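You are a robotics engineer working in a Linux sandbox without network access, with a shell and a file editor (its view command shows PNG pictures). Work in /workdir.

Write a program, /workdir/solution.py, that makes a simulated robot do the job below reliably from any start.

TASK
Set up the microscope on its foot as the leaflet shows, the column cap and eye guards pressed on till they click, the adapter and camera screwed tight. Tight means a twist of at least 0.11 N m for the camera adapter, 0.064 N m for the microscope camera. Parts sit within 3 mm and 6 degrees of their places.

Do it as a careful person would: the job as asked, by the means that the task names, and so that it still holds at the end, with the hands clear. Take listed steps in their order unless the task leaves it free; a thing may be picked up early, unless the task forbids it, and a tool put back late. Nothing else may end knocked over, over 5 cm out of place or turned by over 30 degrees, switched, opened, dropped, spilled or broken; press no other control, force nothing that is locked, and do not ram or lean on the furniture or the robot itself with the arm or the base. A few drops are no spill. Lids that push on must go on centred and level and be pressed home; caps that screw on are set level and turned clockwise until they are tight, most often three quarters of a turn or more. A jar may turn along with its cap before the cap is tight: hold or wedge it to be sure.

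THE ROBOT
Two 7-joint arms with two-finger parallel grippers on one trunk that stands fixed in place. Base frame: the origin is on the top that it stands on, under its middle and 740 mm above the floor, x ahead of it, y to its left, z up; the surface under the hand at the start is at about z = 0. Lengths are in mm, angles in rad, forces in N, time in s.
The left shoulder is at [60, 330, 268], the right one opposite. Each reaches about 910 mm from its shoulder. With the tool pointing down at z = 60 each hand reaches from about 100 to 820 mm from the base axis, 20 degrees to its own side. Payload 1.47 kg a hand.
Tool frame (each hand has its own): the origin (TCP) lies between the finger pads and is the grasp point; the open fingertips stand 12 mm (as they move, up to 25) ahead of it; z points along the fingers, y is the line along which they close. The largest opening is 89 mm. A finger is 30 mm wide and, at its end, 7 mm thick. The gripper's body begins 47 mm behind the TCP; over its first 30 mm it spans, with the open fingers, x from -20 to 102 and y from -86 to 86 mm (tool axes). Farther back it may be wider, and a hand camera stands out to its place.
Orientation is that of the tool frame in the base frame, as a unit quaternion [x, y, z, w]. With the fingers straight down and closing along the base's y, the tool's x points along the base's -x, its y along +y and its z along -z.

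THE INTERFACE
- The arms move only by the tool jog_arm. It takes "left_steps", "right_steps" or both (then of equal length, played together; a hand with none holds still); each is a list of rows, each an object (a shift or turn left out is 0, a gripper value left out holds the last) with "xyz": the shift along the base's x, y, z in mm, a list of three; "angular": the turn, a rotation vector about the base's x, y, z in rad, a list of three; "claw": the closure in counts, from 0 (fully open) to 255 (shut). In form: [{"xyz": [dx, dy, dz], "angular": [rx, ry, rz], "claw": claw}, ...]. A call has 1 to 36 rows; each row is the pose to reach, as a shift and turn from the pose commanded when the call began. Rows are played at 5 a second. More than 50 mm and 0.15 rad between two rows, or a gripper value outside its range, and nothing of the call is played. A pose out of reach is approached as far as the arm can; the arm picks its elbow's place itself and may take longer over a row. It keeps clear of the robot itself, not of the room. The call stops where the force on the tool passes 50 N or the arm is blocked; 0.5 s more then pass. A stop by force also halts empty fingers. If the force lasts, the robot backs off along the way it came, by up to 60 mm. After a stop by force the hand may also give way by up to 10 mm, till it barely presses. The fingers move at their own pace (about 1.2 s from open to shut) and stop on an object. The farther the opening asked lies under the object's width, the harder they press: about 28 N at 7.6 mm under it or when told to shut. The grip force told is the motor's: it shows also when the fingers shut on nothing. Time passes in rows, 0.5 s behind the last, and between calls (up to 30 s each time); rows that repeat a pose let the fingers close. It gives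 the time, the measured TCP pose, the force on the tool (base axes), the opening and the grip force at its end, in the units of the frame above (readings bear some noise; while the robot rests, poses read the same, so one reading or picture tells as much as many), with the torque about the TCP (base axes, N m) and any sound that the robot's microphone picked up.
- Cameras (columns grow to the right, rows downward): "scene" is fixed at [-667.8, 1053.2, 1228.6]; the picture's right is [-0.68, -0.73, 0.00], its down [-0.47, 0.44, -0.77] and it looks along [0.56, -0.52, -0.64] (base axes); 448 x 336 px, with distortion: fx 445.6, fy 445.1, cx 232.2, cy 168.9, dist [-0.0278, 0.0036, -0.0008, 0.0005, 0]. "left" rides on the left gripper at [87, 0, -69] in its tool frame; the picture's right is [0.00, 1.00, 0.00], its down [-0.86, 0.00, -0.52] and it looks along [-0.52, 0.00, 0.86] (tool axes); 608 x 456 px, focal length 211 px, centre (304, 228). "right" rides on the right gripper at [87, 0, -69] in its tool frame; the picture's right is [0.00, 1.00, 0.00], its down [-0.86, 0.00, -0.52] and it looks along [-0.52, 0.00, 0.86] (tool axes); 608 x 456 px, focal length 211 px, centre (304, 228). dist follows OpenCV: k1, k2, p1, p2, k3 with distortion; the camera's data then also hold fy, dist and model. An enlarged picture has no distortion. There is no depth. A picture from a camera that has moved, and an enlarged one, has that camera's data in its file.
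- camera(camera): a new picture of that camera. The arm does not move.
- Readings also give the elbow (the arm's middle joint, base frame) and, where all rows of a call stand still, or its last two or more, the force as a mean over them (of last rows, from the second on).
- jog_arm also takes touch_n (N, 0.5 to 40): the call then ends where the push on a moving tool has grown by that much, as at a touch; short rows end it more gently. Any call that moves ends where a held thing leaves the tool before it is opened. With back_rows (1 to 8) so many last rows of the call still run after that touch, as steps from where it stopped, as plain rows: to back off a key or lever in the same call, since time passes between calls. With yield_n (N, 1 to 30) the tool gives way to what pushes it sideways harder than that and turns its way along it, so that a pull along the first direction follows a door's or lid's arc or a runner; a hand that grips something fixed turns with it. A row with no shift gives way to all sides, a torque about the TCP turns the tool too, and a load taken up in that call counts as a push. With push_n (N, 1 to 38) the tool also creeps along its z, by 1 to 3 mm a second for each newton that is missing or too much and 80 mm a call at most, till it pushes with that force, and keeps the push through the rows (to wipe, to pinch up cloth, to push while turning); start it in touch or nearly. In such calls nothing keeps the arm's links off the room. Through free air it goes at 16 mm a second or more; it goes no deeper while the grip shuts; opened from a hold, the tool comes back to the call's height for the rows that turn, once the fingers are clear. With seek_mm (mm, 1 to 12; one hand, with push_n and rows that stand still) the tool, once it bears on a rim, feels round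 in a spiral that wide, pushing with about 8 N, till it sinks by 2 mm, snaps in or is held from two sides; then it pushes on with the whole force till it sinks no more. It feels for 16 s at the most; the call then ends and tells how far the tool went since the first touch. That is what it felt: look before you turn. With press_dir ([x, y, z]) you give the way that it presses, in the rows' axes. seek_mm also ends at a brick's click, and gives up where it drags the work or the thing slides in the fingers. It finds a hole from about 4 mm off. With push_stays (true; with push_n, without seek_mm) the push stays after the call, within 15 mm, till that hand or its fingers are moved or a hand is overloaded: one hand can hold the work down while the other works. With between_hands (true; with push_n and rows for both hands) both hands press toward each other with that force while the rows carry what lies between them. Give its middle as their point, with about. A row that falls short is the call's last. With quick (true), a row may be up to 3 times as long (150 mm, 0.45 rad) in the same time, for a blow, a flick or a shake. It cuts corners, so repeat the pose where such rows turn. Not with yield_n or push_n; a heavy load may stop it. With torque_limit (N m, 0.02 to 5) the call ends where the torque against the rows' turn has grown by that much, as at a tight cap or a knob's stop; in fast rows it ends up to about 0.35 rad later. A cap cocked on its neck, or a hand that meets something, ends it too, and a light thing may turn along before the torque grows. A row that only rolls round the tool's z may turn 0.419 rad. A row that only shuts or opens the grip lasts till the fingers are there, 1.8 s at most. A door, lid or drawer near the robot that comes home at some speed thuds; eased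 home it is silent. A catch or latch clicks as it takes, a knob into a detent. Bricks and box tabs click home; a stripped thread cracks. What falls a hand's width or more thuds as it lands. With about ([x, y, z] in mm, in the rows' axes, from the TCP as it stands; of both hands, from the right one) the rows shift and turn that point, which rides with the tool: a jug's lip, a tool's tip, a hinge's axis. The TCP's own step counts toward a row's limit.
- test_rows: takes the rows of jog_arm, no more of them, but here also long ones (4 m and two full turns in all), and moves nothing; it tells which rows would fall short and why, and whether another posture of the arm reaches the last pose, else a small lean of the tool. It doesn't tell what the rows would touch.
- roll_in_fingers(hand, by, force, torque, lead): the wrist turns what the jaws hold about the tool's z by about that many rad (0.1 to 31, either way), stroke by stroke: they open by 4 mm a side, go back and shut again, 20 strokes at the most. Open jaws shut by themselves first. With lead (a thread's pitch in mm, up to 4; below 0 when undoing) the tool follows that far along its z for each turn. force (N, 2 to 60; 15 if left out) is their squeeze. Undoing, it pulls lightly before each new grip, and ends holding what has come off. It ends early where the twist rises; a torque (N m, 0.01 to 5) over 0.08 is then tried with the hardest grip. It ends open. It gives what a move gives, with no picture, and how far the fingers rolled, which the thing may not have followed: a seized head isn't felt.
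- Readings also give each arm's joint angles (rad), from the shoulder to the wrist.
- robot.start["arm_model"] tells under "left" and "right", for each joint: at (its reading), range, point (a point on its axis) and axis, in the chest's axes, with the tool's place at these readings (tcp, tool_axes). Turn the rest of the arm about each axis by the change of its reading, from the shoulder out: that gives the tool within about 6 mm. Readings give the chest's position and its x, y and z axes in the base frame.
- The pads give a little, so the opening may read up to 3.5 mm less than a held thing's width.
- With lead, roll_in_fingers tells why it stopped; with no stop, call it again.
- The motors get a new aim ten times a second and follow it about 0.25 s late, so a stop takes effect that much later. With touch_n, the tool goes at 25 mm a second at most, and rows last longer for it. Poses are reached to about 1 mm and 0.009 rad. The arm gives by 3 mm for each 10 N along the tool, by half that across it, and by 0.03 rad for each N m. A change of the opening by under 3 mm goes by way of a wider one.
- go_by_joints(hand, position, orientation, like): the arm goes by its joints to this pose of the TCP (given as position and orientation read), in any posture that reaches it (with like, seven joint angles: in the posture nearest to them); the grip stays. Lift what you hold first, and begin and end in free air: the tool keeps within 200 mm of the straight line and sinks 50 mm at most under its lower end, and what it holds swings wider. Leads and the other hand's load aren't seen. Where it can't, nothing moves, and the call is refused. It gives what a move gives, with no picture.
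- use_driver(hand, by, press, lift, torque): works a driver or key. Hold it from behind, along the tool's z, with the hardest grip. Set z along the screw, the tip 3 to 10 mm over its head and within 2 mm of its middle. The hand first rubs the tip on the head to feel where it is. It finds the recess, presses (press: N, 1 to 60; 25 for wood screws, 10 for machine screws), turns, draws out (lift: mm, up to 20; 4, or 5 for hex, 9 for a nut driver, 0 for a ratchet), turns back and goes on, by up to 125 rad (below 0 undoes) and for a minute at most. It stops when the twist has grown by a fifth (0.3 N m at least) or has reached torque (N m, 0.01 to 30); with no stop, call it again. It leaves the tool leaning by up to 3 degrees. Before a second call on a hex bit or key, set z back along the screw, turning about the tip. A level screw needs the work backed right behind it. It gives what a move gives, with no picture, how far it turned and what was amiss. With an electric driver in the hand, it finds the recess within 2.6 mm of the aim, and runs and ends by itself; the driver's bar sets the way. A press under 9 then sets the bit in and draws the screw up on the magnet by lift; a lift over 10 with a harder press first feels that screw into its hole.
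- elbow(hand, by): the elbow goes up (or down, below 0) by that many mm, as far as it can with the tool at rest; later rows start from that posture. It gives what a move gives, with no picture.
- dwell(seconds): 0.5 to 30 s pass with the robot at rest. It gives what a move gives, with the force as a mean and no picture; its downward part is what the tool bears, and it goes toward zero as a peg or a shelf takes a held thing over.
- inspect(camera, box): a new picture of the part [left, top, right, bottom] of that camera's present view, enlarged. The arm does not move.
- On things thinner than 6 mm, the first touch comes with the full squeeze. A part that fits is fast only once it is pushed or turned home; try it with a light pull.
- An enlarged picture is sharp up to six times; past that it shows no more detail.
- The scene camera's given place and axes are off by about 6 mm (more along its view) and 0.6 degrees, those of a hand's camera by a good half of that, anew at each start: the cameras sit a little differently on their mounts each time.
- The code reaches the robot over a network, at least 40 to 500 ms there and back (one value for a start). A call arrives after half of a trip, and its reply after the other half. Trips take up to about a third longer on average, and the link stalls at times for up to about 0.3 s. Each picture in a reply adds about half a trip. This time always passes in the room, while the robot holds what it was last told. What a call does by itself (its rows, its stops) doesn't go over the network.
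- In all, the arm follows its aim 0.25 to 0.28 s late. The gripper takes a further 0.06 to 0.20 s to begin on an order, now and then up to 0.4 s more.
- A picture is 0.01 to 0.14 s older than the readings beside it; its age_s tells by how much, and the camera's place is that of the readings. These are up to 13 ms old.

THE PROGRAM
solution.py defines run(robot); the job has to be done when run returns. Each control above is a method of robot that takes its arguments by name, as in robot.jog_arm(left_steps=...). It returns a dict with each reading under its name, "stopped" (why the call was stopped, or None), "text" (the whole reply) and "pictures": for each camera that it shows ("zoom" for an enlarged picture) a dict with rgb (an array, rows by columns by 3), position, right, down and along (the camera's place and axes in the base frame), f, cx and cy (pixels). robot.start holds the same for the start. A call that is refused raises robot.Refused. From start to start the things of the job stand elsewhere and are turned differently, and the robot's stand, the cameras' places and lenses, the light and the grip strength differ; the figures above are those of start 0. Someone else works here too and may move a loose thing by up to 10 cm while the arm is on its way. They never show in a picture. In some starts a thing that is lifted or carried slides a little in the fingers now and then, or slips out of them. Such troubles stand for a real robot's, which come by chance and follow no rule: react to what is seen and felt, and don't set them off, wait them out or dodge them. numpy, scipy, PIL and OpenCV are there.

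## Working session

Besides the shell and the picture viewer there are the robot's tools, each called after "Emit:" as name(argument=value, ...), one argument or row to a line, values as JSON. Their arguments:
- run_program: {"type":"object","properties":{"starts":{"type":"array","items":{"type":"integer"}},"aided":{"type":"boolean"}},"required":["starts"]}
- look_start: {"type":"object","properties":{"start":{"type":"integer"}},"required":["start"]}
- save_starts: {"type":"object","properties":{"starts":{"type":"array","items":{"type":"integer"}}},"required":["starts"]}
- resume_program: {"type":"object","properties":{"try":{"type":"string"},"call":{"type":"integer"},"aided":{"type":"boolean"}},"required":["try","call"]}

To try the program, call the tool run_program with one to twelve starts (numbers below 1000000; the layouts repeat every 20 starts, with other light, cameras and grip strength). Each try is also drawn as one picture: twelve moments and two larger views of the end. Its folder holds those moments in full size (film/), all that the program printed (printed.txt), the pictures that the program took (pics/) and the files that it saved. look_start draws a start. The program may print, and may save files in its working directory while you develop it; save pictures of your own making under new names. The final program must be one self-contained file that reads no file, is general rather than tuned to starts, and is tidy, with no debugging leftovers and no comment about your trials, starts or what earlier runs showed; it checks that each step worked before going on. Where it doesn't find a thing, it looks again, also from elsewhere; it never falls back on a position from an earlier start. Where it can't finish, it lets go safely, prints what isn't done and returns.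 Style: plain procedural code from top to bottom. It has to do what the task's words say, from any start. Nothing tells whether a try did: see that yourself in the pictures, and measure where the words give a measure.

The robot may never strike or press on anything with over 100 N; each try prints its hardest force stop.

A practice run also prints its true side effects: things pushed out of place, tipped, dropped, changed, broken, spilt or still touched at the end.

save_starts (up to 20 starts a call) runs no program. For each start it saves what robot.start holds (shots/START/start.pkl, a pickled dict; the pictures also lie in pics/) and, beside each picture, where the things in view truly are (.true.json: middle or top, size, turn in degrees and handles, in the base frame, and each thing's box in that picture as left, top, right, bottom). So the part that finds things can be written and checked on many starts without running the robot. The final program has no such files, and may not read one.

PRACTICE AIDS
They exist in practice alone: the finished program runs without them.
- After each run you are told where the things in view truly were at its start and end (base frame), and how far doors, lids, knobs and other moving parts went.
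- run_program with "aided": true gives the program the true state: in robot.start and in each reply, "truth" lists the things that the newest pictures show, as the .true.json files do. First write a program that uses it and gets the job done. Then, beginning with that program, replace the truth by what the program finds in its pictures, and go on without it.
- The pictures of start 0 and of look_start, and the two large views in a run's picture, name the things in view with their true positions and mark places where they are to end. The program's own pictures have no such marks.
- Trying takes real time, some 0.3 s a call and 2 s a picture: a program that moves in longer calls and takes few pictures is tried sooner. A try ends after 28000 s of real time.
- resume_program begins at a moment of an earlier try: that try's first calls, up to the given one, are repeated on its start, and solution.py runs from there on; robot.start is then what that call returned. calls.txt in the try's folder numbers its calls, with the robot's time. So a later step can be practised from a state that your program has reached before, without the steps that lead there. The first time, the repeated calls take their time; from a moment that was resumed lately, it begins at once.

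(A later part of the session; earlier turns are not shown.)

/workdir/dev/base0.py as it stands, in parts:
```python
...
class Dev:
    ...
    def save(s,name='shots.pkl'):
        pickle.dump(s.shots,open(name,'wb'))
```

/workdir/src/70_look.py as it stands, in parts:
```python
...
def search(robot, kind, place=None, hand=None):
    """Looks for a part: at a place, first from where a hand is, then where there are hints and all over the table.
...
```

```bash
cd /workdir && rm -rf dev/src_v8 && cp -r src dev/src_v8 && cp solution.py dev/final_v8.py && md5sum solution.py
```

```text
a2c01144e320b70c7dd8d131cd0c1dd1  solution.py
```

Emit:
run_program(
  starts=[161,166,168,173,174,176],
)

```text
start 161: the program ran to its end; ended at 1111 s after 521 calls; force stops 0; side effects: none; picture: runs/032_start161/film.png
truly, at the start (base frame, mm): microscope foot middle [367.0, 47.0, 39.0], turned -97.0 degrees; board clamp middle [196.0, 210.0, 8.0], turned 140.0 degrees; practice board middle [272.0, 305.0, 14.0], turned -90.0 degrees; spot lamp middle [564.0, 246.0, 34.0], turned -134.0 degrees; spot lamp middle [140.0, 450.0, 34.0], turned 11.0 degrees; microscope column middle [477.0, 260.0, 97.0], turned 168.0 degrees; spacer sleeve middle [536.0, 148.0, 18.0], turned 9.0 degrees; focus bracket middle [374.0, 378.0, 32.0], turned -175.0 degrees; zoom body middle [369.0, -381.0, 48.0], turned 74.0 degrees; prism head middle [435.0, -168.0, 35.0], turned -81.0 degrees; microscope eyepiece middle [177.0, -97.0, 25.0], turned 124.0 degrees; microscope eyepiece middle [340.0, -197.0, 25.0], turned -80.0 degrees; column cap middle [459.0, 461.0, 7.0], turned -38.0 degrees; eye guard middle [304.0, -113.0, 7.0], turned 99.0 degrees; eye guard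 middle [437.0, -291.0, 7.0], turned -20.0 degrees; camera adapter middle [260.0, -375.0, 18.0], turned 116.0 degrees
truly, at the end (base frame, mm): microscope foot middle [367.0, 47.0, 39.0], turned -97.0 degrees; board clamp middle [353.0, 48.0, 26.0], turned 83.0 degrees; practice board middle [353.0, 48.0, 32.0], turned -97.0 degrees; spot lamp middle [359.0, 105.0, 52.0], turned -97.0 degrees; spot lamp middle [345.0, -8.0, 52.0], turned 82.0 degrees; microscope column middle [446.0, 37.0, 115.0], turned 83.0 degrees; spacer sleeve middle [447.0, 37.0, 96.0], turned -97.0 degrees; focus bracket middle [392.0, 43.0, 145.0], turned -97.0 degrees; zoom body middle [352.0, 49.0, 151.0], turned -98.0 degrees; prism head middle [345.0, 50.0, 219.0], turned -97.0 degrees; microscope eyepiece middle [310.0, 85.0, 248.0], turned 164.0 degrees; microscope eyepiece middle [303.0, 24.0, 248.0], turned -48.0 degrees; column cap middle [445.0, 37.0, 211.0], turned -160.0 degrees; eye guard middle [295.0, 87.0, 269.0], turned -131.0 degrees; eye guard middle [287.0, 26.0, 269.0], turned -164.0 degrees; camera adapter middle [372.0, 46.0, 251.0], turned 64.0 degrees
The microscope is set up.

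start 166: the program ran to its end; ended at 1373 s after 570 calls; force stops 0; side effects: none; picture: runs/032_start166/film.png
truly, at the start (base frame, mm): microscope foot middle [349.0, -97.0, 39.0], turned -89.0 degrees; board clamp middle [327.0, 221.0, 8.0], turned -115.0 degrees; practice board middle [222.0, 155.0, 14.0], turned -90.0 degrees; spot lamp middle [443.0, 164.0, 34.0], turned -72.0 degrees; spot lamp middle [386.0, 320.0, 34.0], turned -134.0 degrees; spacer sleeve middle [521.0, 116.0, 18.0], turned 18.0 degrees; focus bracket middle [392.0, 47.0, 32.0], turned -89.0 degrees; zoom body middle [339.0, -398.0, 48.0], turned 59.0 degrees; prism head middle [392.0, -257.0, 35.0], turned -94.0 degrees; microscope eyepiece middle [216.0, -217.0, 25.0], turned 103.0 degrees; microscope eyepiece middle [226.0, -342.0, 25.0], turned 2.0 degrees; eye guard middle [234.0, -493.0, 7.0], turned 169.0 degrees; eye guard middle [127.0, -178.0, 7.0], turned -164.0 degrees; camera adapter middle [159.0, -92.0, 18.0], turned 73.0 degrees; microscope camera middle [210.0, -429.0, 20.0], turned 0.0 degrees; leaflet middle [598.0, -373.0, 133.0], turned -89.0 degrees
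truly, at the end (base frame, mm): microscope foot middle [349.0, -97.0, 39.0], turned -89.0 degrees; board clamp middle [334.0, -98.0, 26.0], turned 91.0 degrees; practice board middle [334.0, -98.0, 32.0], turned -89.0 degrees; spot lamp middle [333.0, -41.0, 52.0], turned -89.0 degrees; spot lamp middle [335.0, -155.0, 52.0], turned 92.0 degrees; microscope column middle [428.0, -96.0, 115.0], turned 91.0 degrees; spacer sleeve middle [429.0, -96.0, 96.0], turned -89.0 degrees; focus bracket middle [374.0, -97.0, 145.0], turned -89.0 degrees; zoom body middle [332.0, -98.0, 151.0], turned 89.0 degrees; prism head middle [326.0, -98.0, 219.0], turned -90.0 degrees; microscope eyepiece middle [287.0, -129.0, 248.0], turned 136.0 degrees; microscope eyepiece middle [287.0, -67.0, 248.0], turned 7.0 degrees; column cap middle [427.0, -96.0, 211.0], turned -105.0 degrees; eye guard middle [271.0, -129.0, 269.0], turned 78.0 degrees; eye guard middle [271.0, -67.0, 269.0], turned 177.0 degrees; camera adapter middle [353.0, -98.0, 251.0], turned -14.0 degrees
The microscope is set up.

start 168: the program ran to its end; ended at 1388 s after 578 calls; force stops 0; side effects: none; picture: runs/032_start168/film.png
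truly, at the start (base frame, mm): microscope foot middle [380.0, -237.0, 39.0], turned -79.0 degrees; board clamp middle [123.0, -176.0, 8.0], turned 30.0 degrees; practice board middle [272.0, 55.0, 14.0], turned -90.0 degrees; spot lamp middle [554.0, -47.0, 34.0], turned 32.0 degrees; spot lamp middle [418.0, 60.0, 34.0], turned -107.0 degrees; microscope column middle [361.0, 107.0, 97.0], turned -80.0 degrees; spacer sleeve middle [633.0, 6.0, 18.0], turned -27.0 degrees; focus bracket middle [397.0, -53.0, 32.0], turned -92.0 degrees; zoom body middle [278.0, -473.0, 48.0], turned -90.0 degrees; prism head middle [429.0, -429.0, 35.0], turned 71.0 degrees; microscope eyepiece middle [183.0, -579.0, 25.0], turned 104.0 degrees; microscope eyepiece middle [501.0, -552.0, 25.0], turned 70.0 degrees; column cap middle [254.0, 142.0, 7.0], turned -78.0 degrees; eye guard middle [495.0, -616.0, 7.0], turned 103.0 degrees; eye guard middle [214.0, -256.0, 7.0], turned 167.0 degrees; camera adapter middle [142.0, -263.0, 18.0], turned -106.0 degrees
truly, at the end (base frame, mm): microscope foot middle [380.0, -237.0, 39.0], turned -79.0 degrees; board clamp middle [366.0, -240.0, 26.0], turned 102.0 degrees; practice board middle [366.0, -240.0, 32.0], turned -78.0 degrees; spot lamp middle [354.0, -184.0, 52.0], turned -77.0 degrees; spot lamp middle [377.0, -296.0, 52.0], turned 101.0 degrees; microscope column middle [458.0, -221.0, 115.0], turned 101.0 degrees; spacer sleeve middle [459.0, -221.0, 96.0], turned 101.0 degrees; focus bracket middle [405.0, -232.0, 145.0], turned -79.0 degrees; zoom body middle [364.0, -241.0, 151.0], turned -81.0 degrees; prism head middle [358.0, -242.0, 219.0], turned -80.0 degrees; microscope eyepiece middle [324.0, -279.0,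 248.0], turned 163.0 degrees; microscope eyepiece middle [314.0, -218.0, 248.0], turned -109.0 degrees; column cap middle [457.0, -222.0, 211.0], turned -127.0 degrees; eye guard middle [309.0, -282.0, 269.0], turned -27.0 degrees; eye guard middle [298.0, -221.0, 269.0], turned 141.0 degrees; camera adapter middle [384.0, -237.0, 251.0], turned -75.0 degrees
The microscope is set up.

start 173: the program ran to its end; ended at 1079 s after 505 calls; force stops 0; side effects: none; picture: runs/032_start173/film.png
truly, at the start (base frame, mm): microscope foot middle [359.0, 103.0, 39.0], turned -87.0 degrees; board clamp middle [304.0, 443.0, 8.0], turned 100.0 degrees; spot lamp middle [247.0, 264.0, 34.0], turned -100.0 degrees; spot lamp middle [465.0, 458.0, 34.0], turned -13.0 degrees; microscope column middle [65.0, 211.0, 97.0], turned 56.0 degrees; focus bracket middle [379.0, 274.0, 32.0], turned -90.0 degrees; zoom body middle [287.0, -326.0, 48.0], turned -101.0 degrees; prism head middle [362.0, -125.0, 35.0], turned 150.0 degrees; microscope eyepiece middle [264.0, -238.0, 25.0], turned -65.0 degrees; microscope eyepiece middle [173.0, -103.0, 25.0], turned -108.0 degrees; column cap middle [565.0, 246.0, 7.0], turned 154.0 degrees; eye guard middle [82.0, -121.0, 7.0], turned 100.0 degrees; eye guard middle [180.0, 85.0, 7.0], turned 177.0 degrees; camera adapter middle [439.0, -251.0, 18.0], turned -56.0 degrees; microscope camera middle [251.0, -60.0, 20.0], turned 6.0 degrees; lid middle [621.0, 530.0, 116.0], turned -94.0 degrees
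truly, at the end (base frame, mm): microscope foot middle [359.0, 103.0, 39.0], turned -87.0 degrees; board clamp middle [345.0, 103.0, 26.0], turned 93.0 degrees; practice board middle [345.0, 103.0, 32.0], turned -87.0 degrees; spot lamp middle [347.0, 46.0, 52.0], turned 93.0 degrees; spot lamp middle [342.0, 159.0, 52.0], turned -87.0 degrees; microscope column middle [439.0, 107.0, 115.0], turned 93.0 degrees; spacer sleeve middle [439.0, 107.0, 96.0], turned 93.0 degrees; focus bracket middle [385.0, 105.0, 145.0], turned -87.0 degrees; zoom body middle [343.0, 103.0, 151.0], turned -89.0 degrees; prism head middle [337.0, 102.0, 219.0], turned -88.0 degrees; microscope eyepiece middle [298.0, 70.0, 248.0], turned -19.0 degrees; microscope eyepiece middle [296.0, 132.0, 248.0], turned -64.0 degrees; column cap middle [438.0, 107.0, 211.0], turned 51.0 degrees; eye guard middle [281.0, 131.0, 269.0], turned -86.0 degrees; eye guard middle [283.0, 70.0, 269.0], turned -25.0 degrees; camera adapter middle [363.0, 103.0, 251.0], turned -63.0 degrees
The microscope is set up.

start 174: the program ran to its end; ended at 1249 s after 529 calls; force stops 0; side effects: none; picture: runs/032_start174/film.png
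truly, at the start (base frame, mm): microscope foot middle [375.0, -137.0, 39.0], turned -92.0 degrees; board clamp middle [591.0, 103.0, 8.0], turned -16.0 degrees; practice board middle [272.0, 105.0, 14.0], turned -90.0 degrees; spot lamp middle [347.0, 121.0, 34.0], turned -114.0 degrees; spot lamp middle [406.0, 193.0, 34.0], turned 32.0 degrees; microscope column middle [585.0, -179.0, 97.0], turned 33.0 degrees; spacer sleeve middle [198.0, 256.0, 18.0], turned -72.0 degrees; focus bracket middle [582.0, -46.0, 32.0], turned -169.0 degrees; zoom body middle [341.0, -431.0, 48.0], turned 180.0 degrees; prism head middle [462.0, -325.0, 35.0], turned -86.0 degrees; microscope eyepiece middle [367.0, -308.0, 25.0], turned 143.0 degrees; microscope eyepiece middle [172.0, -478.0, 25.0], turned 75.0 degrees; column cap middle [474.0, 100.0, 7.0], turned -50.0 degrees; eye guard middle [225.0, -273.0, 7.0], turned 72.0 degrees; eye guard middle [459.0, -484.0, 7.0], turned -9.0 degrees; camera adapter middle [197.0, -192.0, 18.0], turned 131.0 degrees
truly, at the end (base frame, mm): microscope foot middle [375.0, -137.0, 39.0], turned -92.0 degrees; board clamp middle [360.0, -137.0, 26.0], turned -92.0 degrees; practice board middle [360.0, -137.0, 32.0], turned -92.0 degrees; spot lamp middle [361.0, -80.0, 52.0], turned -92.0 degrees; spot lamp middle [358.0, -193.0, 52.0], turned 88.0 degrees; microscope column middle [454.0, -140.0, 115.0], turned -92.0 degrees; spacer sleeve middle [454.0, -140.0, 96.0], turned 88.0 degrees; focus bracket middle [400.0, -139.0, 145.0], turned -92.0 degrees; zoom body middle [358.0, -138.0, 151.0], turned 85.0 degrees; prism head middle [352.0, -138.0, 219.0], turned -95.0 degrees; microscope eyepiece middle [309.0, -165.0, 248.0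], turned -107.0 degrees; microscope eyepiece middle [315.0, -103.0, 248.0], turned 117.0 degrees; column cap middle [453.0, -140.0, 211.0], turned -71.0 degrees; eye guard middle [299.0, -102.0, 269.0], turned 8.0 degrees; eye guard middle [294.0, -164.0, 269.0], turned 70.0 degrees; camera adapter middle [378.0, -140.0, 251.0], turned 40.0 degrees
The microscope is set up.

start 176: the program ran to its end; ended at 1232 s after 618 calls; force stops 0; side effects: none; picture: runs/032_start176/film.png
truly, at the start (base frame, mm): microscope foot middle [290.0, -292.0, 39.0], turned 97.0 degrees; practice board middle [172.0, -45.0, 14.0], turned -90.0 degrees; spot lamp middle [282.0, 110.0, 34.0], turned -51.0 degrees; spot lamp middle [364.0, 72.0, 34.0], turned 174.0 degrees; microscope column middle [446.0, -55.0, 97.0], turned 52.0 degrees; spacer sleeve middle [495.0, -237.0, 18.0], turned -80.0 degrees; focus bracket middle [317.0, -86.0, 32.0], turned -134.0 degrees; zoom body middle [150.0, -553.0, 48.0], turned 1.0 degrees; prism head middle [358.0, -452.0, 35.0], turned -178.0 degrees; microscope eyepiece middle [364.0, -694.0, 25.0], turned -156.0 degrees; microscope eyepiece middle [-50.0, -481.0, 25.0], turned -64.0 degrees; column cap middle [518.0, -136.0, 7.0], turned -178.0 degrees; eye guard middle [152.0, -443.0, 7.0], turned 54.0 degrees; eye guard middle [95.0, -462.0, 7.0], turned 1.0 degrees; camera adapter middle [288.0, -731.0, 18.0], turned 5.0 degrees; microscope camera middle [214.0, -729.0, 20.0], turned 133.0 degrees
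truly, at the end (base frame, mm): microscope foot middle [290.0, -292.0, 39.0], turned 97.0 degrees; board clamp middle [306.0, -290.0, 26.0], turned 97.0 degrees; practice board middle [306.0, -291.0, 32.0], turned 97.0 degrees; spot lamp middle [299.0, -233.0, 52.0], turned -83.0 degrees; spot lamp middle [312.0, -347.0, 52.0], turned 97.0 degrees; microscope column middle [212.0, -301.0, 115.0], turned 97.0 degrees; spacer sleeve middle [211.0, -301.0, 96.0], turned -83.0 degrees; focus bracket middle [265.0, -294.0, 145.0], turned 97.0 degrees; zoom body middle [307.0, -290.0, 151.0], turned 93.0 degrees; prism head middle [313.0, -289.0, 219.0], turned 93.0 degrees; microscope eyepiece middle [351.0, -256.0, 248.0], turned 79.0 degrees; microscope eyepiece middle [355.0, -317.0, 248.0], turned 14.0 degrees; column cap middle [212.0, -301.0, 211.0], turned -160.0 degrees; eye guard middle [367.0, -255.0, 269.0], turned -154.0 degrees; eye guard middle [370.0, -317.0, 269.0], turned -112.0 degrees; camera adapter middle [287.0, -290.0, 251.0], turned 75.0 degrees
The microscope is set up.
```

```bash
cd /workdir && ls runs/032_start161 runs/032_start161/film; ls runs/032_start161/pics | tail -4; cat > dev/ends.py <<'E'
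import sys, glob
from PIL import Image, ImageDraw
runs = sorted(glob.glob('/workdir/runs/%s_start*' % sys.argv[1]))
W, H = 520, 390
sheet = Image.new('RGB', (W * 3, H * ((len(runs) + 2) // 3)))
for k, r in enumerate(runs):
    f = sorted(glob.glob(r + '/film/*.png'))
    f = [x for x in f if 'end' not in x.split('/')[-1]] or f
    im = Image.open(f[int(sys.argv[2]) if len(sys.argv) > 2 else -1]).convert('RGB').resize((W, H))
    ImageDraw.Draw(im).text((4, 4), r.split('/')[-1], fill='red')
    sheet.paste(im, (k % 3 * W, k // 3 * H))
sheet.save('/workdir/v/ends_%s.png' % sys.argv[1])
E
python dev/ends.py 032
```

```text
runs/032_start161:
calls.txt
film
film.png
pics
printed.txt
solution.py

runs/032_start161/film:
00_0s.png
01_48s.png
02_75s.png
03_139s.png
04_203s.png
05_282s.png
06_354s.png
07_497s.png
08_688s.png
09_898s.png
10_997s.png
11_1111s.png
521_zoom.json
521_zoom.png
571_zoom.json
571_zoom.png
```

View /workdir/v/ends_032.png

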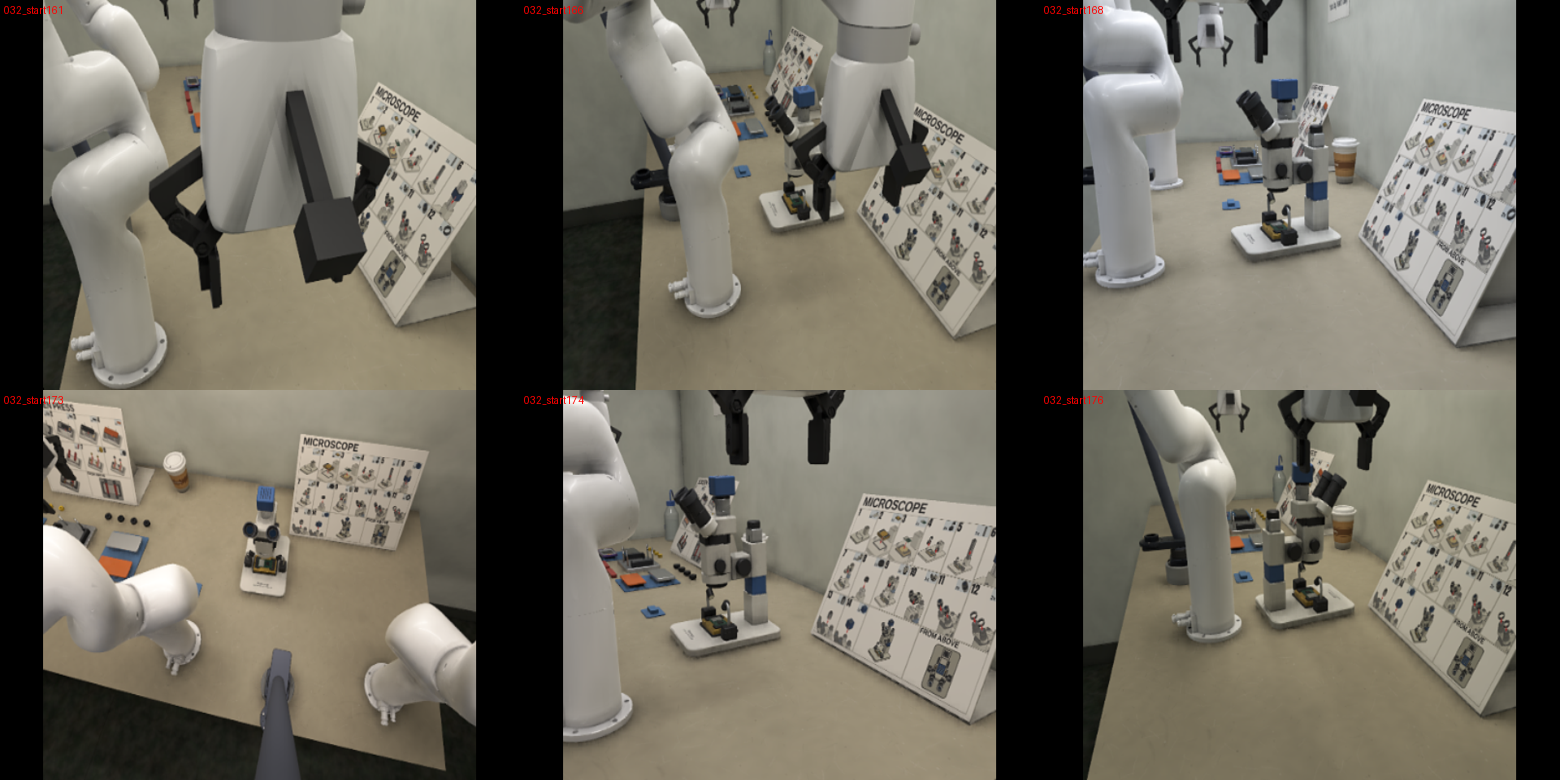

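```bash
cd /workdir && for r in 141 151 152 150; do echo == $r; awk '/STEP 15/{p=1} p' runs/030_start$r/log.txt | grep "turned\|measured head\|measured zoom\|STEP" | sed 's/stopped in row/row/; s/(right hand)//; s/(left hand)//' | cut -c1-185; done
```

```text
== 141
1044 t3248 STEP 15 adapter 07:35:33 cpu 1501 rss 286
1076 t3324   measured zoom [-0.0, -0.0, 0.0][-0.0, 0.0, 0.0] 0.0
1076 t3324   measured head [0.7, 0.2, -0.2][0.3, 0.7, -0.3] 0.88
1082 t3342 turned 178.85 178.85 [370.7, 44.4, 271.5][-6.2, -2.3, -179.6] [-0.22, -0.07, 0.04] [1.3, 0.3, 3.6] (1.92 -4.01) 
1088 t3361 turned 178.72 357.57 [370.2, 44.8, 270.4][-4.8, -2.4, -179.4] [-0.12, -0.02, 0.03] [-1.5, 1.9, 4.5] (1.92 -4.01) 
1094 t3381 turned 178.62 536.19 [370.3, 44.9, 269.3][-3.6, -2.9, -179.7] [-0.13, 0.15, 0.05] [-1.2, -1.4, 4.9] (1.92 -4.01) 
1100 t3400 turned 178.62 714.8 [369.9, 44.9, 267.8][-2.0, -3.2, -179.8] [-0.14, 0.07, -0.03] [-0.8, -0.2, 4.8] (2.09 -3.84) 
1106 t3420 turned 178.51 893.31 [369.8, 45.5, 267.2][-0.5, -3.0, 179.8] [0.0, 0.05, 0.04] [-1.1, 1.3, 5.0] (2.09 -3.84) 
1112 t3440 turned 178.17 1071.49 [369.7, 45.3, 266.5][1.4, -2.9, 179.5] [-0.06, 0.09, 0.14] [-1.9, -1.5, 5.4] (2.09 -3.84) 
1117 t3451 turned 3.68 1075.16 [371.7, 45.1, 266.2][178.1, 0.0, -179.5] [0.05, -0.02, -0.05] [-0.2, 1.4, 1.0] (5.24 -0.87) row 3 : the torque grew by the amount asked; the commanded pos
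1121 t3457 turned 5.96 1081.12 [371.4, 45.1, 266.1][172.3, -0.2, -179.4] [0.04, 0.02, -0.04] [0.1, -0.2, 1.3] (5.06 -0.87) row 3 : the torque grew by the amount asked; the commanded pos
1124 t3460   measured zoom [-0.0, -0.0, 0.0][-0.0, 0.0, 0.0] 0.0
1124 t3460   measured head [-0.7, -0.8, 0.0][-2.5, -0.0, 0.1] 0.91
1124 t3460 STEP 16 camera 07:40:33 cpu 1515 rss 286
1142 t3506   measured head [0.4, 0.0, 0.1][-0.3, 0.0, 0.2] 0.87
1146 t3517 turned 91.61 91.61 [369.6, 44.2, 309.3][163.1, 2.5, 179.7] [0.08, 0.07, -0.02] [-0.3, 3.0, 4.6] (0.35 -6.28) 
1152 t3537 turned 169.16 260.78 [370.1, 44.8, 309.4][174.0, 2.8, -179.7] [0.11, 0.11, -0.02] [1.1, -0.4, 4.0] (0.52 -6.28) 
1158 t3556 turned 178.97 439.75 [369.9, 44.5, 309.4][175.0, 2.4, -179.3] [0.18, 0.27, -0.04] [-2.8, 0.8, 4.5] (0.52 -6.28) 
1164 t3576 turned 178.63 618.38 [369.7, 44.9, 309.1][176.3, 2.5, -179.4] [0.17, 0.28, -0.01] [-0.5, 0.7, 4.3] (0.52 -6.28) 
1170 t3595 turned 178.85 797.22 [369.8, 44.8, 308.1][177.5, 2.5, -179.6] [-0.01, 0.11, 0.01] [-1.6, -0.7, 4.0] (0.52 -6.28) 
1176 t3615 turned 178.51 975.73 [370.1, 44.5, 308.2][178.8, 2.6, -179.5] [-0.01, 0.19, -0.01] [-1.3, 1.2, 4.6] (0.52 -6.28) 
1182 t3631 turned 105.88 1081.62 [369.2, 44.6, 307.8][-107.2, 1.5, -178.5] [0.0, -0.02, 0.03] [0.9, -0.1, 0.7] (1.92 -4.89) row 4 : the torque grew by the amount asked; the commanded po
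1187 t3642 turned 1.83 1083.44 [369.1, 43.6, 308.0][70.9, 1.2, 178.5] [0.01, 0.04, 0.03] [-0.6, 0.5, 0.1] (5.06 -1.92) row 2 : the torque grew by the amount asked; the commanded pose is
1190 t3645   measured head [-0.2, -0.5, 0.1][-2.0, -0.4, 0.2] 0.78
== 151
490 t1098 STEP 15 adapter 06:47:28 cpu 323 rss 280
503 t1127   measured zoom [-0.0, 0.0, 0.0][0.0, 0.0, -0.0] 0.0
503 t1127   measured head [0.2, 0.2, 0.3][0.1, -0.0, -0.0] 0.91
508 t1140 turned 100.81 100.81 [259.0, -259.0, 272.5][-95.2, -1.1, 178.7] [-0.12, 0.1, 0.03] [-0.8, -3.1, 4.0] (0.52 -6.28) 
514 t1160 turned 178.71 279.52 [259.1, -258.4, 271.8][-93.9, -0.8, 179.1] [0.04, 0.29, -0.01] [-1.3, -0.8, 5.7] (0.7 -6.28) 
520 t1179 turned 178.46 457.98 [259.5, -258.5, 271.7][-92.3, -0.8, 179.2] [-0.07, 0.19, 0.03] [-3.2, -0.7, 3.9] (0.87 -6.28) 
526 t1199 turned 178.55 636.53 [259.2, -258.8, 270.9][-91.0, -1.1, 179.3] [-0.01, 0.28, 0.01] [-0.5, 3.0, 6.3] (1.05 -6.28) 
532 t1218 turned 178.55 815.07 [259.4, -258.5, 270.5][-89.3, -1.5, 179.1] [-0.04, 0.2, 0.0] [-1.1, 0.1, 5.5] (1.22 -6.28) 
538 t1238 turned 178.71 993.78 [259.2, -258.6, 270.0][-88.0, -1.6, 178.7] [-0.07, 0.14, 0.03] [2.1, 0.5, 5.1] (1.4 -6.28) 
543 t1253 turned 79.11 1072.9 [258.5, -260.1, 269.6][12.5, 0.4, 179.7] [0.02, 0.05, -0.03] [-1.2, -0.6, 0.9] (3.14 -5.06) row 18 : the torque grew by the amount asked; the commanded pos
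548 t1264 turned 1.85 1074.75 [259.9, -259.8, 268.9][-169.6, -2.3, -180.0] [-0.03, -0.01, -0.06] [-0.2, -0.6, 1.2] (6.28 -1.92) row 3 : the torque grew by the amount asked; the commande
551 t1267   measured zoom [1.0, -0.4, 0.9][1.5, -0.1, -0.0] 0.61
551 t1267   measured head [-1.4, -0.7, -0.7][-4.2, 0.1, 0.1] 0.91
551 t1267 STEP 16 camera 06:52:18 cpu 330 rss 280
564 t1295   measured head [-0.1, -0.6, -0.1][-0.0, 0.0, -0.0] 0.92
570 t1313 turned 179.08 179.08 [261.6, -257.3, 310.5][-179.5, -1.6, -179.8] [0.0, 0.01, 0.07] [-1.4, -0.2, 3.2] (0.35 -6.28) 
576 t1333 turned 178.97 358.04 [261.2, -256.6, 310.7][-178.5, -1.6, -179.6] [0.24, 0.09, -0.02] [-2.3, 0.6, 4.7] (0.35 -6.28) 
582 t1353 turned 178.85 536.89 [260.9, -256.8, 310.0][-177.3, -1.4, -179.8] [0.32, -0.01, 0.0] [1.3, -0.4, 6.5] (0.35 -6.28) 
588 t1373 turned 178.74 715.63 [260.8, -256.8, 310.2][-176.0, -1.3, 180.0] [-0.23, 0.13, -0.01] [-1.0, -1.3, 4.2] (0.52 -6.28) 
594 t1392 turned 178.74 894.37 [261.4, -256.8, 309.6][-175.0, -1.7, -180.0] [-0.01, 0.04, 0.02] [-0.8, -1.3, 5.0] (0.52 -6.28) 
600 t1413 turned 178.74 1073.11 [260.3, -256.2, 309.9][-173.7, -1.6, -179.7] [0.02, -0.01, 0.07] [-1.3, 0.0, 1.5] (0.52 -6.28) row 19 : the torque grew by the amount asked; the commande
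605 t1424 turned 1.49 1074.6 [260.2, -256.8, 311.0][4.9, 0.7, -180.0] [-0.02, 0.0, -0.1] [0.6, -0.6, 0.9] (3.66 -5.24) row 2 : the torque grew by the amount asked; the commanded pose is
608 t1427   measured head [1.8, 0.3, 0.2][-1.9, 0.1, -0.0] 0.83
== 152
414 t1015 STEP 15 adapter 06:45:07 cpu 298 rss 278
440 t1078   measured zoom [-0.0, -0.0, 0.0][-0.0, 0.0, 0.0] 0.0
440 t1078   measured head [0.4, -0.4, 0.0][0.2, -0.0, -0.1] 0.77
444 t1088 turned 41.07 41.07 [386.9, -40.5, 272.6][-112.9, 1.7, 179.1] [-0.04, -0.25, 0.0] [0.8, -0.7, 3.5] (0.35 -5.76) 
450 t1107 turned 178.9 219.97 [387.0, -40.9, 268.9][-111.8, 2.1, 178.3] [-0.05, -0.42, 0.04] [1.1, 1.5, 4.5] (0.35 -5.76) 
456 t1127 turned 178.98 398.95 [386.7, -41.8, 268.0][-110.6, 3.5, 179.2] [-0.13, -0.17, 0.02] [1.3, -2.4, 4.9] (0.52 -5.58) 
462 t1146 turned 178.67 577.62 [387.5, -41.2, 267.2][-109.5, 4.3, 179.7] [-0.04, -0.09, 0.05] [0.7, 3.1, 4.5] (0.52 -5.58) 
468 t1166 turned 179.1 756.72 [387.3, -41.2, 266.4][-108.7, 4.0, -179.7] [-0.07, 0.12, 0.0] [1.2, -0.8, 4.2] (0.52 -5.58) 
474 t1185 turned 178.94 935.66 [387.9, -40.9, 266.1][-107.7, 4.5, -179.1] [-0.04, 0.21, 0.03] [-0.6, 1.8, 4.5] (0.52 -5.58) 
480 t1203 turned 145.61 1081.27 [387.7, -41.3, 266.4][-73.3, 3.4, -177.9] [0.05, 0.18, -0.01] [-0.4, 0.3, 0.8] (1.22 -5.06) row 13 : the torque grew by the amount asked; the commanded p
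485 t1215 turned 1.77 1083.03 [388.9, -42.7, 266.1][104.8, -1.8, 178.1] [-0.05, 0.16, 0.02] [-0.2, 0.5, 0.9] (4.19 -1.92) row 3 : the torque grew by the amount asked; the commanded pose
488 t1218   measured zoom [1.8, -0.1, 0.1][-0.8, -0.1, 0.1] 0.56
488 t1218   measured head [-2.0, -0.7, 1.0][-4.9, -0.4, -0.3] 0.84
488 t1218 STEP 16 camera 06:50:57 cpu 313 rss 278
501 t1247   measured head [0.4, 0.1, -0.7][0.1, 0.2, 0.6] 0.87
506 t1258 turned 32.16 32.16 [389.7, -42.7, 304.6][-115.8, 0.9, 179.0] [-0.21, -0.09, -0.03] [-1.3, -1.7, 4.5] (0.35 -5.76) 
512 t1278 turned 178.76 210.91 [389.7, -42.3, 304.1][-114.6, 1.4, 179.1] [-0.24, -0.09, 0.02] [-0.6, -1.4, 5.4] (0.35 -5.76) 
518 t1298 turned 178.51 389.42 [389.8, -42.7, 302.7][-113.0, 1.4, 179.3] [-0.23, -0.04, 0.01] [-0.9, 0.6, 5.1] (0.52 -5.76) 
524 t1317 turned 178.6 568.02 [389.5, -42.6, 302.0][-111.5, 1.1, 179.2] [-0.25, 0.18, 0.02] [-0.5, 0.1, 3.8] (0.52 -5.58) 
530 t1337 turned 178.7 746.72 [390.0, -42.5, 301.7][-110.2, 1.0, 178.9] [-0.02, 0.12, -0.01] [-1.4, 1.9, 4.8] (0.52 -5.58) 
536 t1359 turned 178.85 925.57 [389.9, -42.9, 301.1][-109.1, 1.7, 179.1] [-0.29, -0.19, 0.03] [0.4, -1.9, 5.5] (0.52 -5.58) 
542 t1378 turned 143.7 1069.26 [390.2, -43.4, 300.9][-72.7, 2.1, -179.5] [-0.04, 0.01, -0.07] [-0.5, 0.4, 0.0] (1.22 -4.89) row 12 : the torque grew by the amount asked; the commanded p
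547 t1390 turned 2.62 1071.88 [390.3, -41.9, 301.2][104.3, -2.2, 179.2] [-0.02, 0.02, -0.04] [-1.3, -1.5, 0.8] (4.19 -1.92) row 3 : the torque grew by the amount asked; the commanded po
550 t1393   measured head [0.3, -0.2, 0.8][0.5, -0.3, -0.1] 0.82
== 150
330 t742 STEP 15 adapter 06:37:31 cpu 222 rss 285
362 t830   measured zoom [-0.0, 0.0, -0.0][0.0, 0.0, -0.0] 0.0
362 t830   measured head [-0.2, 0.6, -0.7][0.1, -0.0, 0.1] 0.85
368 t843 turned 91.7 91.7 [297.1, 64.2, 271.6][91.3, -1.6, 178.4] [0.09, 0.04, 0.04] [0.2, 3.1, 7.1] (0.35 -6.28) 
374 t863 turned 179.15 270.85 [297.3, 64.2, 271.8][92.1, -1.8, 177.9] [-0.09, 0.2, 0.04] [-1.2, -1.6, 5.8] (0.35 -6.28) 
380 t882 turned 178.5 449.35 [297.6, 64.1, 271.5][93.3, -1.8, 178.4] [0.02, 0.23, 0.02] [-2.9, 2.9, 5.1] (0.35 -6.28) 
386 t901 turned 178.74 628.09 [296.6, 63.9, 271.6][94.6, -1.3, 177.9] [-0.07, 0.2, -0.01] [-1.0, 0.1, 6.1] (0.35 -6.28) 
392 t920 turned 178.66 806.76 [297.0, 63.9, 270.7][96.2, -1.2, 178.3] [-0.08, 0.15, 0.04] [-0.3, 2.2, 6.2] (0.35 -6.28) 
398 t939 turned 178.73 985.49 [297.4, 62.9, 269.8][97.2, -1.6, 178.7] [0.13, 0.07, 0.03] [-0.1, 3.8, 5.3] (0.52 -6.28) 
403 t955 turned 90.35 1075.84 [298.5, 65.1, 269.2][-173.1, -0.4, -179.8] [0.03, 0.03, -0.06] [0.1, 0.8, 0.1] (2.09 -5.24) row 20 : the torque grew by the amount asked; the commanded pos
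408 t965 turned 2.75 1078.59 [294.6, 64.8, 268.5][4.4, -2.1, 179.7] [-0.01, 0.06, -0.04] [-0.2, 2.2, 0.0] (5.06 -2.97) row 3 : the torque grew by the amount asked; the commanded pose is
411 t968   measured zoom [0.1, -0.7, 0.0][0.1, 0.0, -0.0] 0.29
411 t968   measured head [0.5, -0.3, 0.8][-1.8, 0.0, -0.3] 0.87
411 t968 STEP 16 camera 06:44:18 cpu 244 rss 285
423 t995   measured head [0.3, -0.5, 0.0][-0.1, 0.1, 0.1] 0.91
428 t1013 turned 178.69 178.69 [295.9, 64.3, 303.2][87.4, 1.0, 179.2] [0.05, -0.25, 0.0] [1.2, 3.0, 4.5] (0.35 -6.28) 
434 t1033 turned 178.84 357.53 [295.8, 64.6, 302.8][88.7, 0.8, 178.9] [-0.13, 0.06, 0.02] [-1.0, -0.6, 4.1] (0.35 -6.28) 
440 t1052 turned 178.83 536.36 [296.1, 65.3, 302.0][89.8, 1.1, 178.6] [-0.2, 0.21, 0.01] [-1.6, -1.2, 6.4] (0.35 -6.28) 
446 t1071 turned 178.5 714.86 [295.8, 65.3, 301.2][91.4, 1.7, 178.5] [-0.05, 0.16, 0.0] [-1.0, 0.2, 5.9] (0.35 -6.28) 
452 t1091 turned 178.83 893.69 [296.2, 64.6, 301.1][92.6, 2.3, 178.9] [0.18, 0.06, 0.0] [-0.5, 2.3, 5.8] (0.35 -6.28) 
458 t1110 turned 178.76 1072.44 [296.6, 64.2, 300.3][94.0, 2.3, 179.4] [0.13, 0.03, 0.04] [-1.6, 2.7, 4.0] (0.35 -6.28) 
463 t1121 turned 3.0 1075.45 [296.3, 64.2, 300.3][-89.4, 0.2, -179.6] [0.04, 0.01, -0.07] [-0.1, 2.0, 1.4] (3.49 -3.84) row 2 : the torque grew by the amount asked; the commanded pose i
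468 t1133 turned 3.16 1078.61 [296.2, 64.6, 300.1][87.8, 2.2, 179.7] [0.07, 0.04, -0.06] [-0.7, 0.0, 0.6] (6.28 -0.7) row 3 : the torque grew by the amount asked; the commanded pose is 
471 t1136   measured head [-0.2, -0.3, -0.0][-1.1, -0.4, 0.0] 0.87
```

View /workdir/runs/032_start161/pics/571_zoom.png

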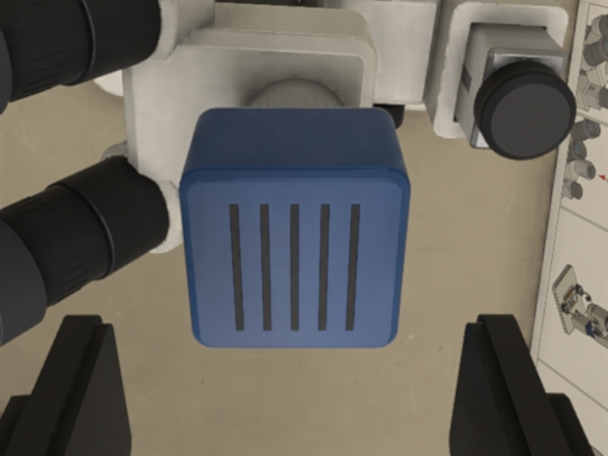

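```bash
cd /workdir && tail -62 runs/032_start161/calls.txt | cut -c1-150; python - <<'E'
import glob, re
for r in sorted(glob.glob('/workdir/runs/0[23]*_start*/log.txt')):
    step=None; out={}
    for l in open(r):
        m=re.search(r'STEP (\d+)', l)
        if m: step=int(m[1])
        m=re.search(r' turned ([\d.]+) ([\d.]+)', l)
        if m: out.setdefault(step,[]).append((float(m[2]), 'torque grew' in l))
    if out: print(r.split('/')[-2], {s:[round(t) for t,x in v if x] for s,v in out.items()})
E
```

```text
460 941.9 s jog_arm
461 946.7 s jog_arm
462 948.5 s jog_arm
463 948.7 s inspect
464 953.1 s jog_arm
465 954.0 s jog_arm
466 956.1 s jog_arm
467 957.5 s jog_arm
468 962.4 s jog_arm
469 963.6 s jog_arm
470 964.5 s jog_arm
471 964.7 s inspect
472 966.6 s jog_arm
473 967.5 s jog_arm
474 969.8 s jog_arm
475 971.9 s jog_arm
476 976.5 s jog_arm
477 978.9 s jog_arm
478 983.6 s jog_arm
479 985.2 s jog_arm
480 987.4 s jog_arm
481 992.1 s jog_arm
482 996.6 s jog_arm
483 998.5 s jog_arm
484 1003.1 s jog_arm
485 1004.8 s jog_arm
486 1007.0 s jog_arm
487 1011.7 s jog_arm
488 1016.2 s jog_arm
489 1017.9 s jog_arm
490 1022.5 s jog_arm
491 1024.2 s jog_arm
492 1026.5 s jog_arm
493 1031.1 s jog_arm
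494 1035.7 s jog_arm
495 1037.4 s jog_arm
496 1042.1 s jog_arm
497 1043.8 s jog_arm
498 1046.0 s jog_arm
499 1050.7 s jog_arm
500 1055.1 s jog_arm
501 1056.9 s jog_arm
502 1061.5 s jog_arm
503 1063.2 s jog_arm
504 1065.4 s jog_arm
505 1070.1 s jog_arm
506 1074.7 s jog_arm
507 1076.4 s jog_arm
508 1081.1 s jog_arm
509 1082.7 s jog_arm
510 1084.9 s jog_arm
511 1089.6 s jog_arm
512 1091.1 s jog_arm
513 1095.8 s jog_arm
514 1097.5 s jog_arm
515 1099.6 s jog_arm
516 1100.7 s jog_arm
517 1102.0 s jog_arm
518 1103.6 s jog_arm
519 1103.8 s inspect
520 1110.1 s jog_arm
521 1111.4 s jog_arm
021_start53 {15: [1075, 1078], 16: [1071, 1072]}
021_start57 {15: [1073, 1078], 16: [1075, 1077]}
021_start58 {15: [1074, 1076], 16: [1078, 1080]}
021_start60 {15: [1069, 1072], 16: [1069, 1072]}
021_start62 {15: [1071, 1075], 16: [1068, 1070]}
021_start63 {15: [1086, 1089], 16: [1067, 1071]}
025_start72 {15: [1093, 1096], 16: [1076, 1077]}
025_start73 {15: [1087, 1090], 16: [1067, 1070]}
025_start74 {15: [1082, 1085], 16: [1071, 1073]}
025_start75 {15: [1076, 1079], 16: [397, 1065, 1068]}
025_start76 {15: [1084, 1087], 16: [1077, 1079]}
025_start77 {15: [1075, 1079], 16: [1067, 1069]}
025_start79 {15: [1076, 1079], 16: [1069, 1071]}
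025_start80 {15: [1072, 1076], 16: [1069, 1071]}
025_start81 {15: [1070, 1073], 16: [1071, 1073]}
025_start82 {15: [1071, 1075], 16: [1071, 1073]}
025_start83 {15: [1068, 1072], 16: [1068, 1071]}
026_start101 {15: [1089, 1091], 16: [1069, 1071]}
026_start102 {15: [1072, 1075], 16: [1083, 1085]}
026_start103 {15: [1070, 1073], 16: [1068, 1070]}
026_start104 {15: [1096, 1098], 16: [1071, 1073]}
026_start105 {15: [1069, 1074], 16: [1090, 1093]}
026_start107 {15: [1072, 1075], 16: [1075, 1077]}
026_start109 {15: [1080, 1082], 16: [1076, 1078]}
026_start110 {15: [1076, 1079], 16: [1073, 1074]}
026_start111 {15: [1075, 1078], 16: [1070, 1072]}
028_start120 {15: [1080, 1084], 16: [1068, 1070]}
028_start122 {15: [1083, 1086], 16: [1071, 1074]}
028_start126 {15: [1071, 1073], 16: [1070, 1071]}
028_start128 {15: [1075, 1078], 16: [1065, 1068]}
028_start133 {15: [1080, 1084], 16: [1068, 1070]}
030_start140 {15: [1072, 1076], 16: [1069, 1072]}
030_start141 {15: [1075, 1081], 16: [1082, 1083]}
030_start143 {15: [1074, 1079], 16: [1069, 1070]}
030_start144 {15: [1073, 1075], 16: [1071, 1072]}
030_start146 {15: [1072, 1075], 16: [1070, 1072]}
030_start147 {15: [1066, 1071], 16: [1072, 1074]}
030_start148 {15: [1083, 1085], 16: [1069, 1070]}
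030_start149 {15: [1103, 1105], 16: [1069, 1071]}
030_start150 {15: [1076, 1079], 16: [1075, 1079]}
030_start151 {15: [1073, 1075], 16: [1073, 1075]}
030_start152 {15: [1081, 1083], 16: [1069, 1072]}
030_start155 {15: [1088, 1092], 16: [1070, 1071]}
```

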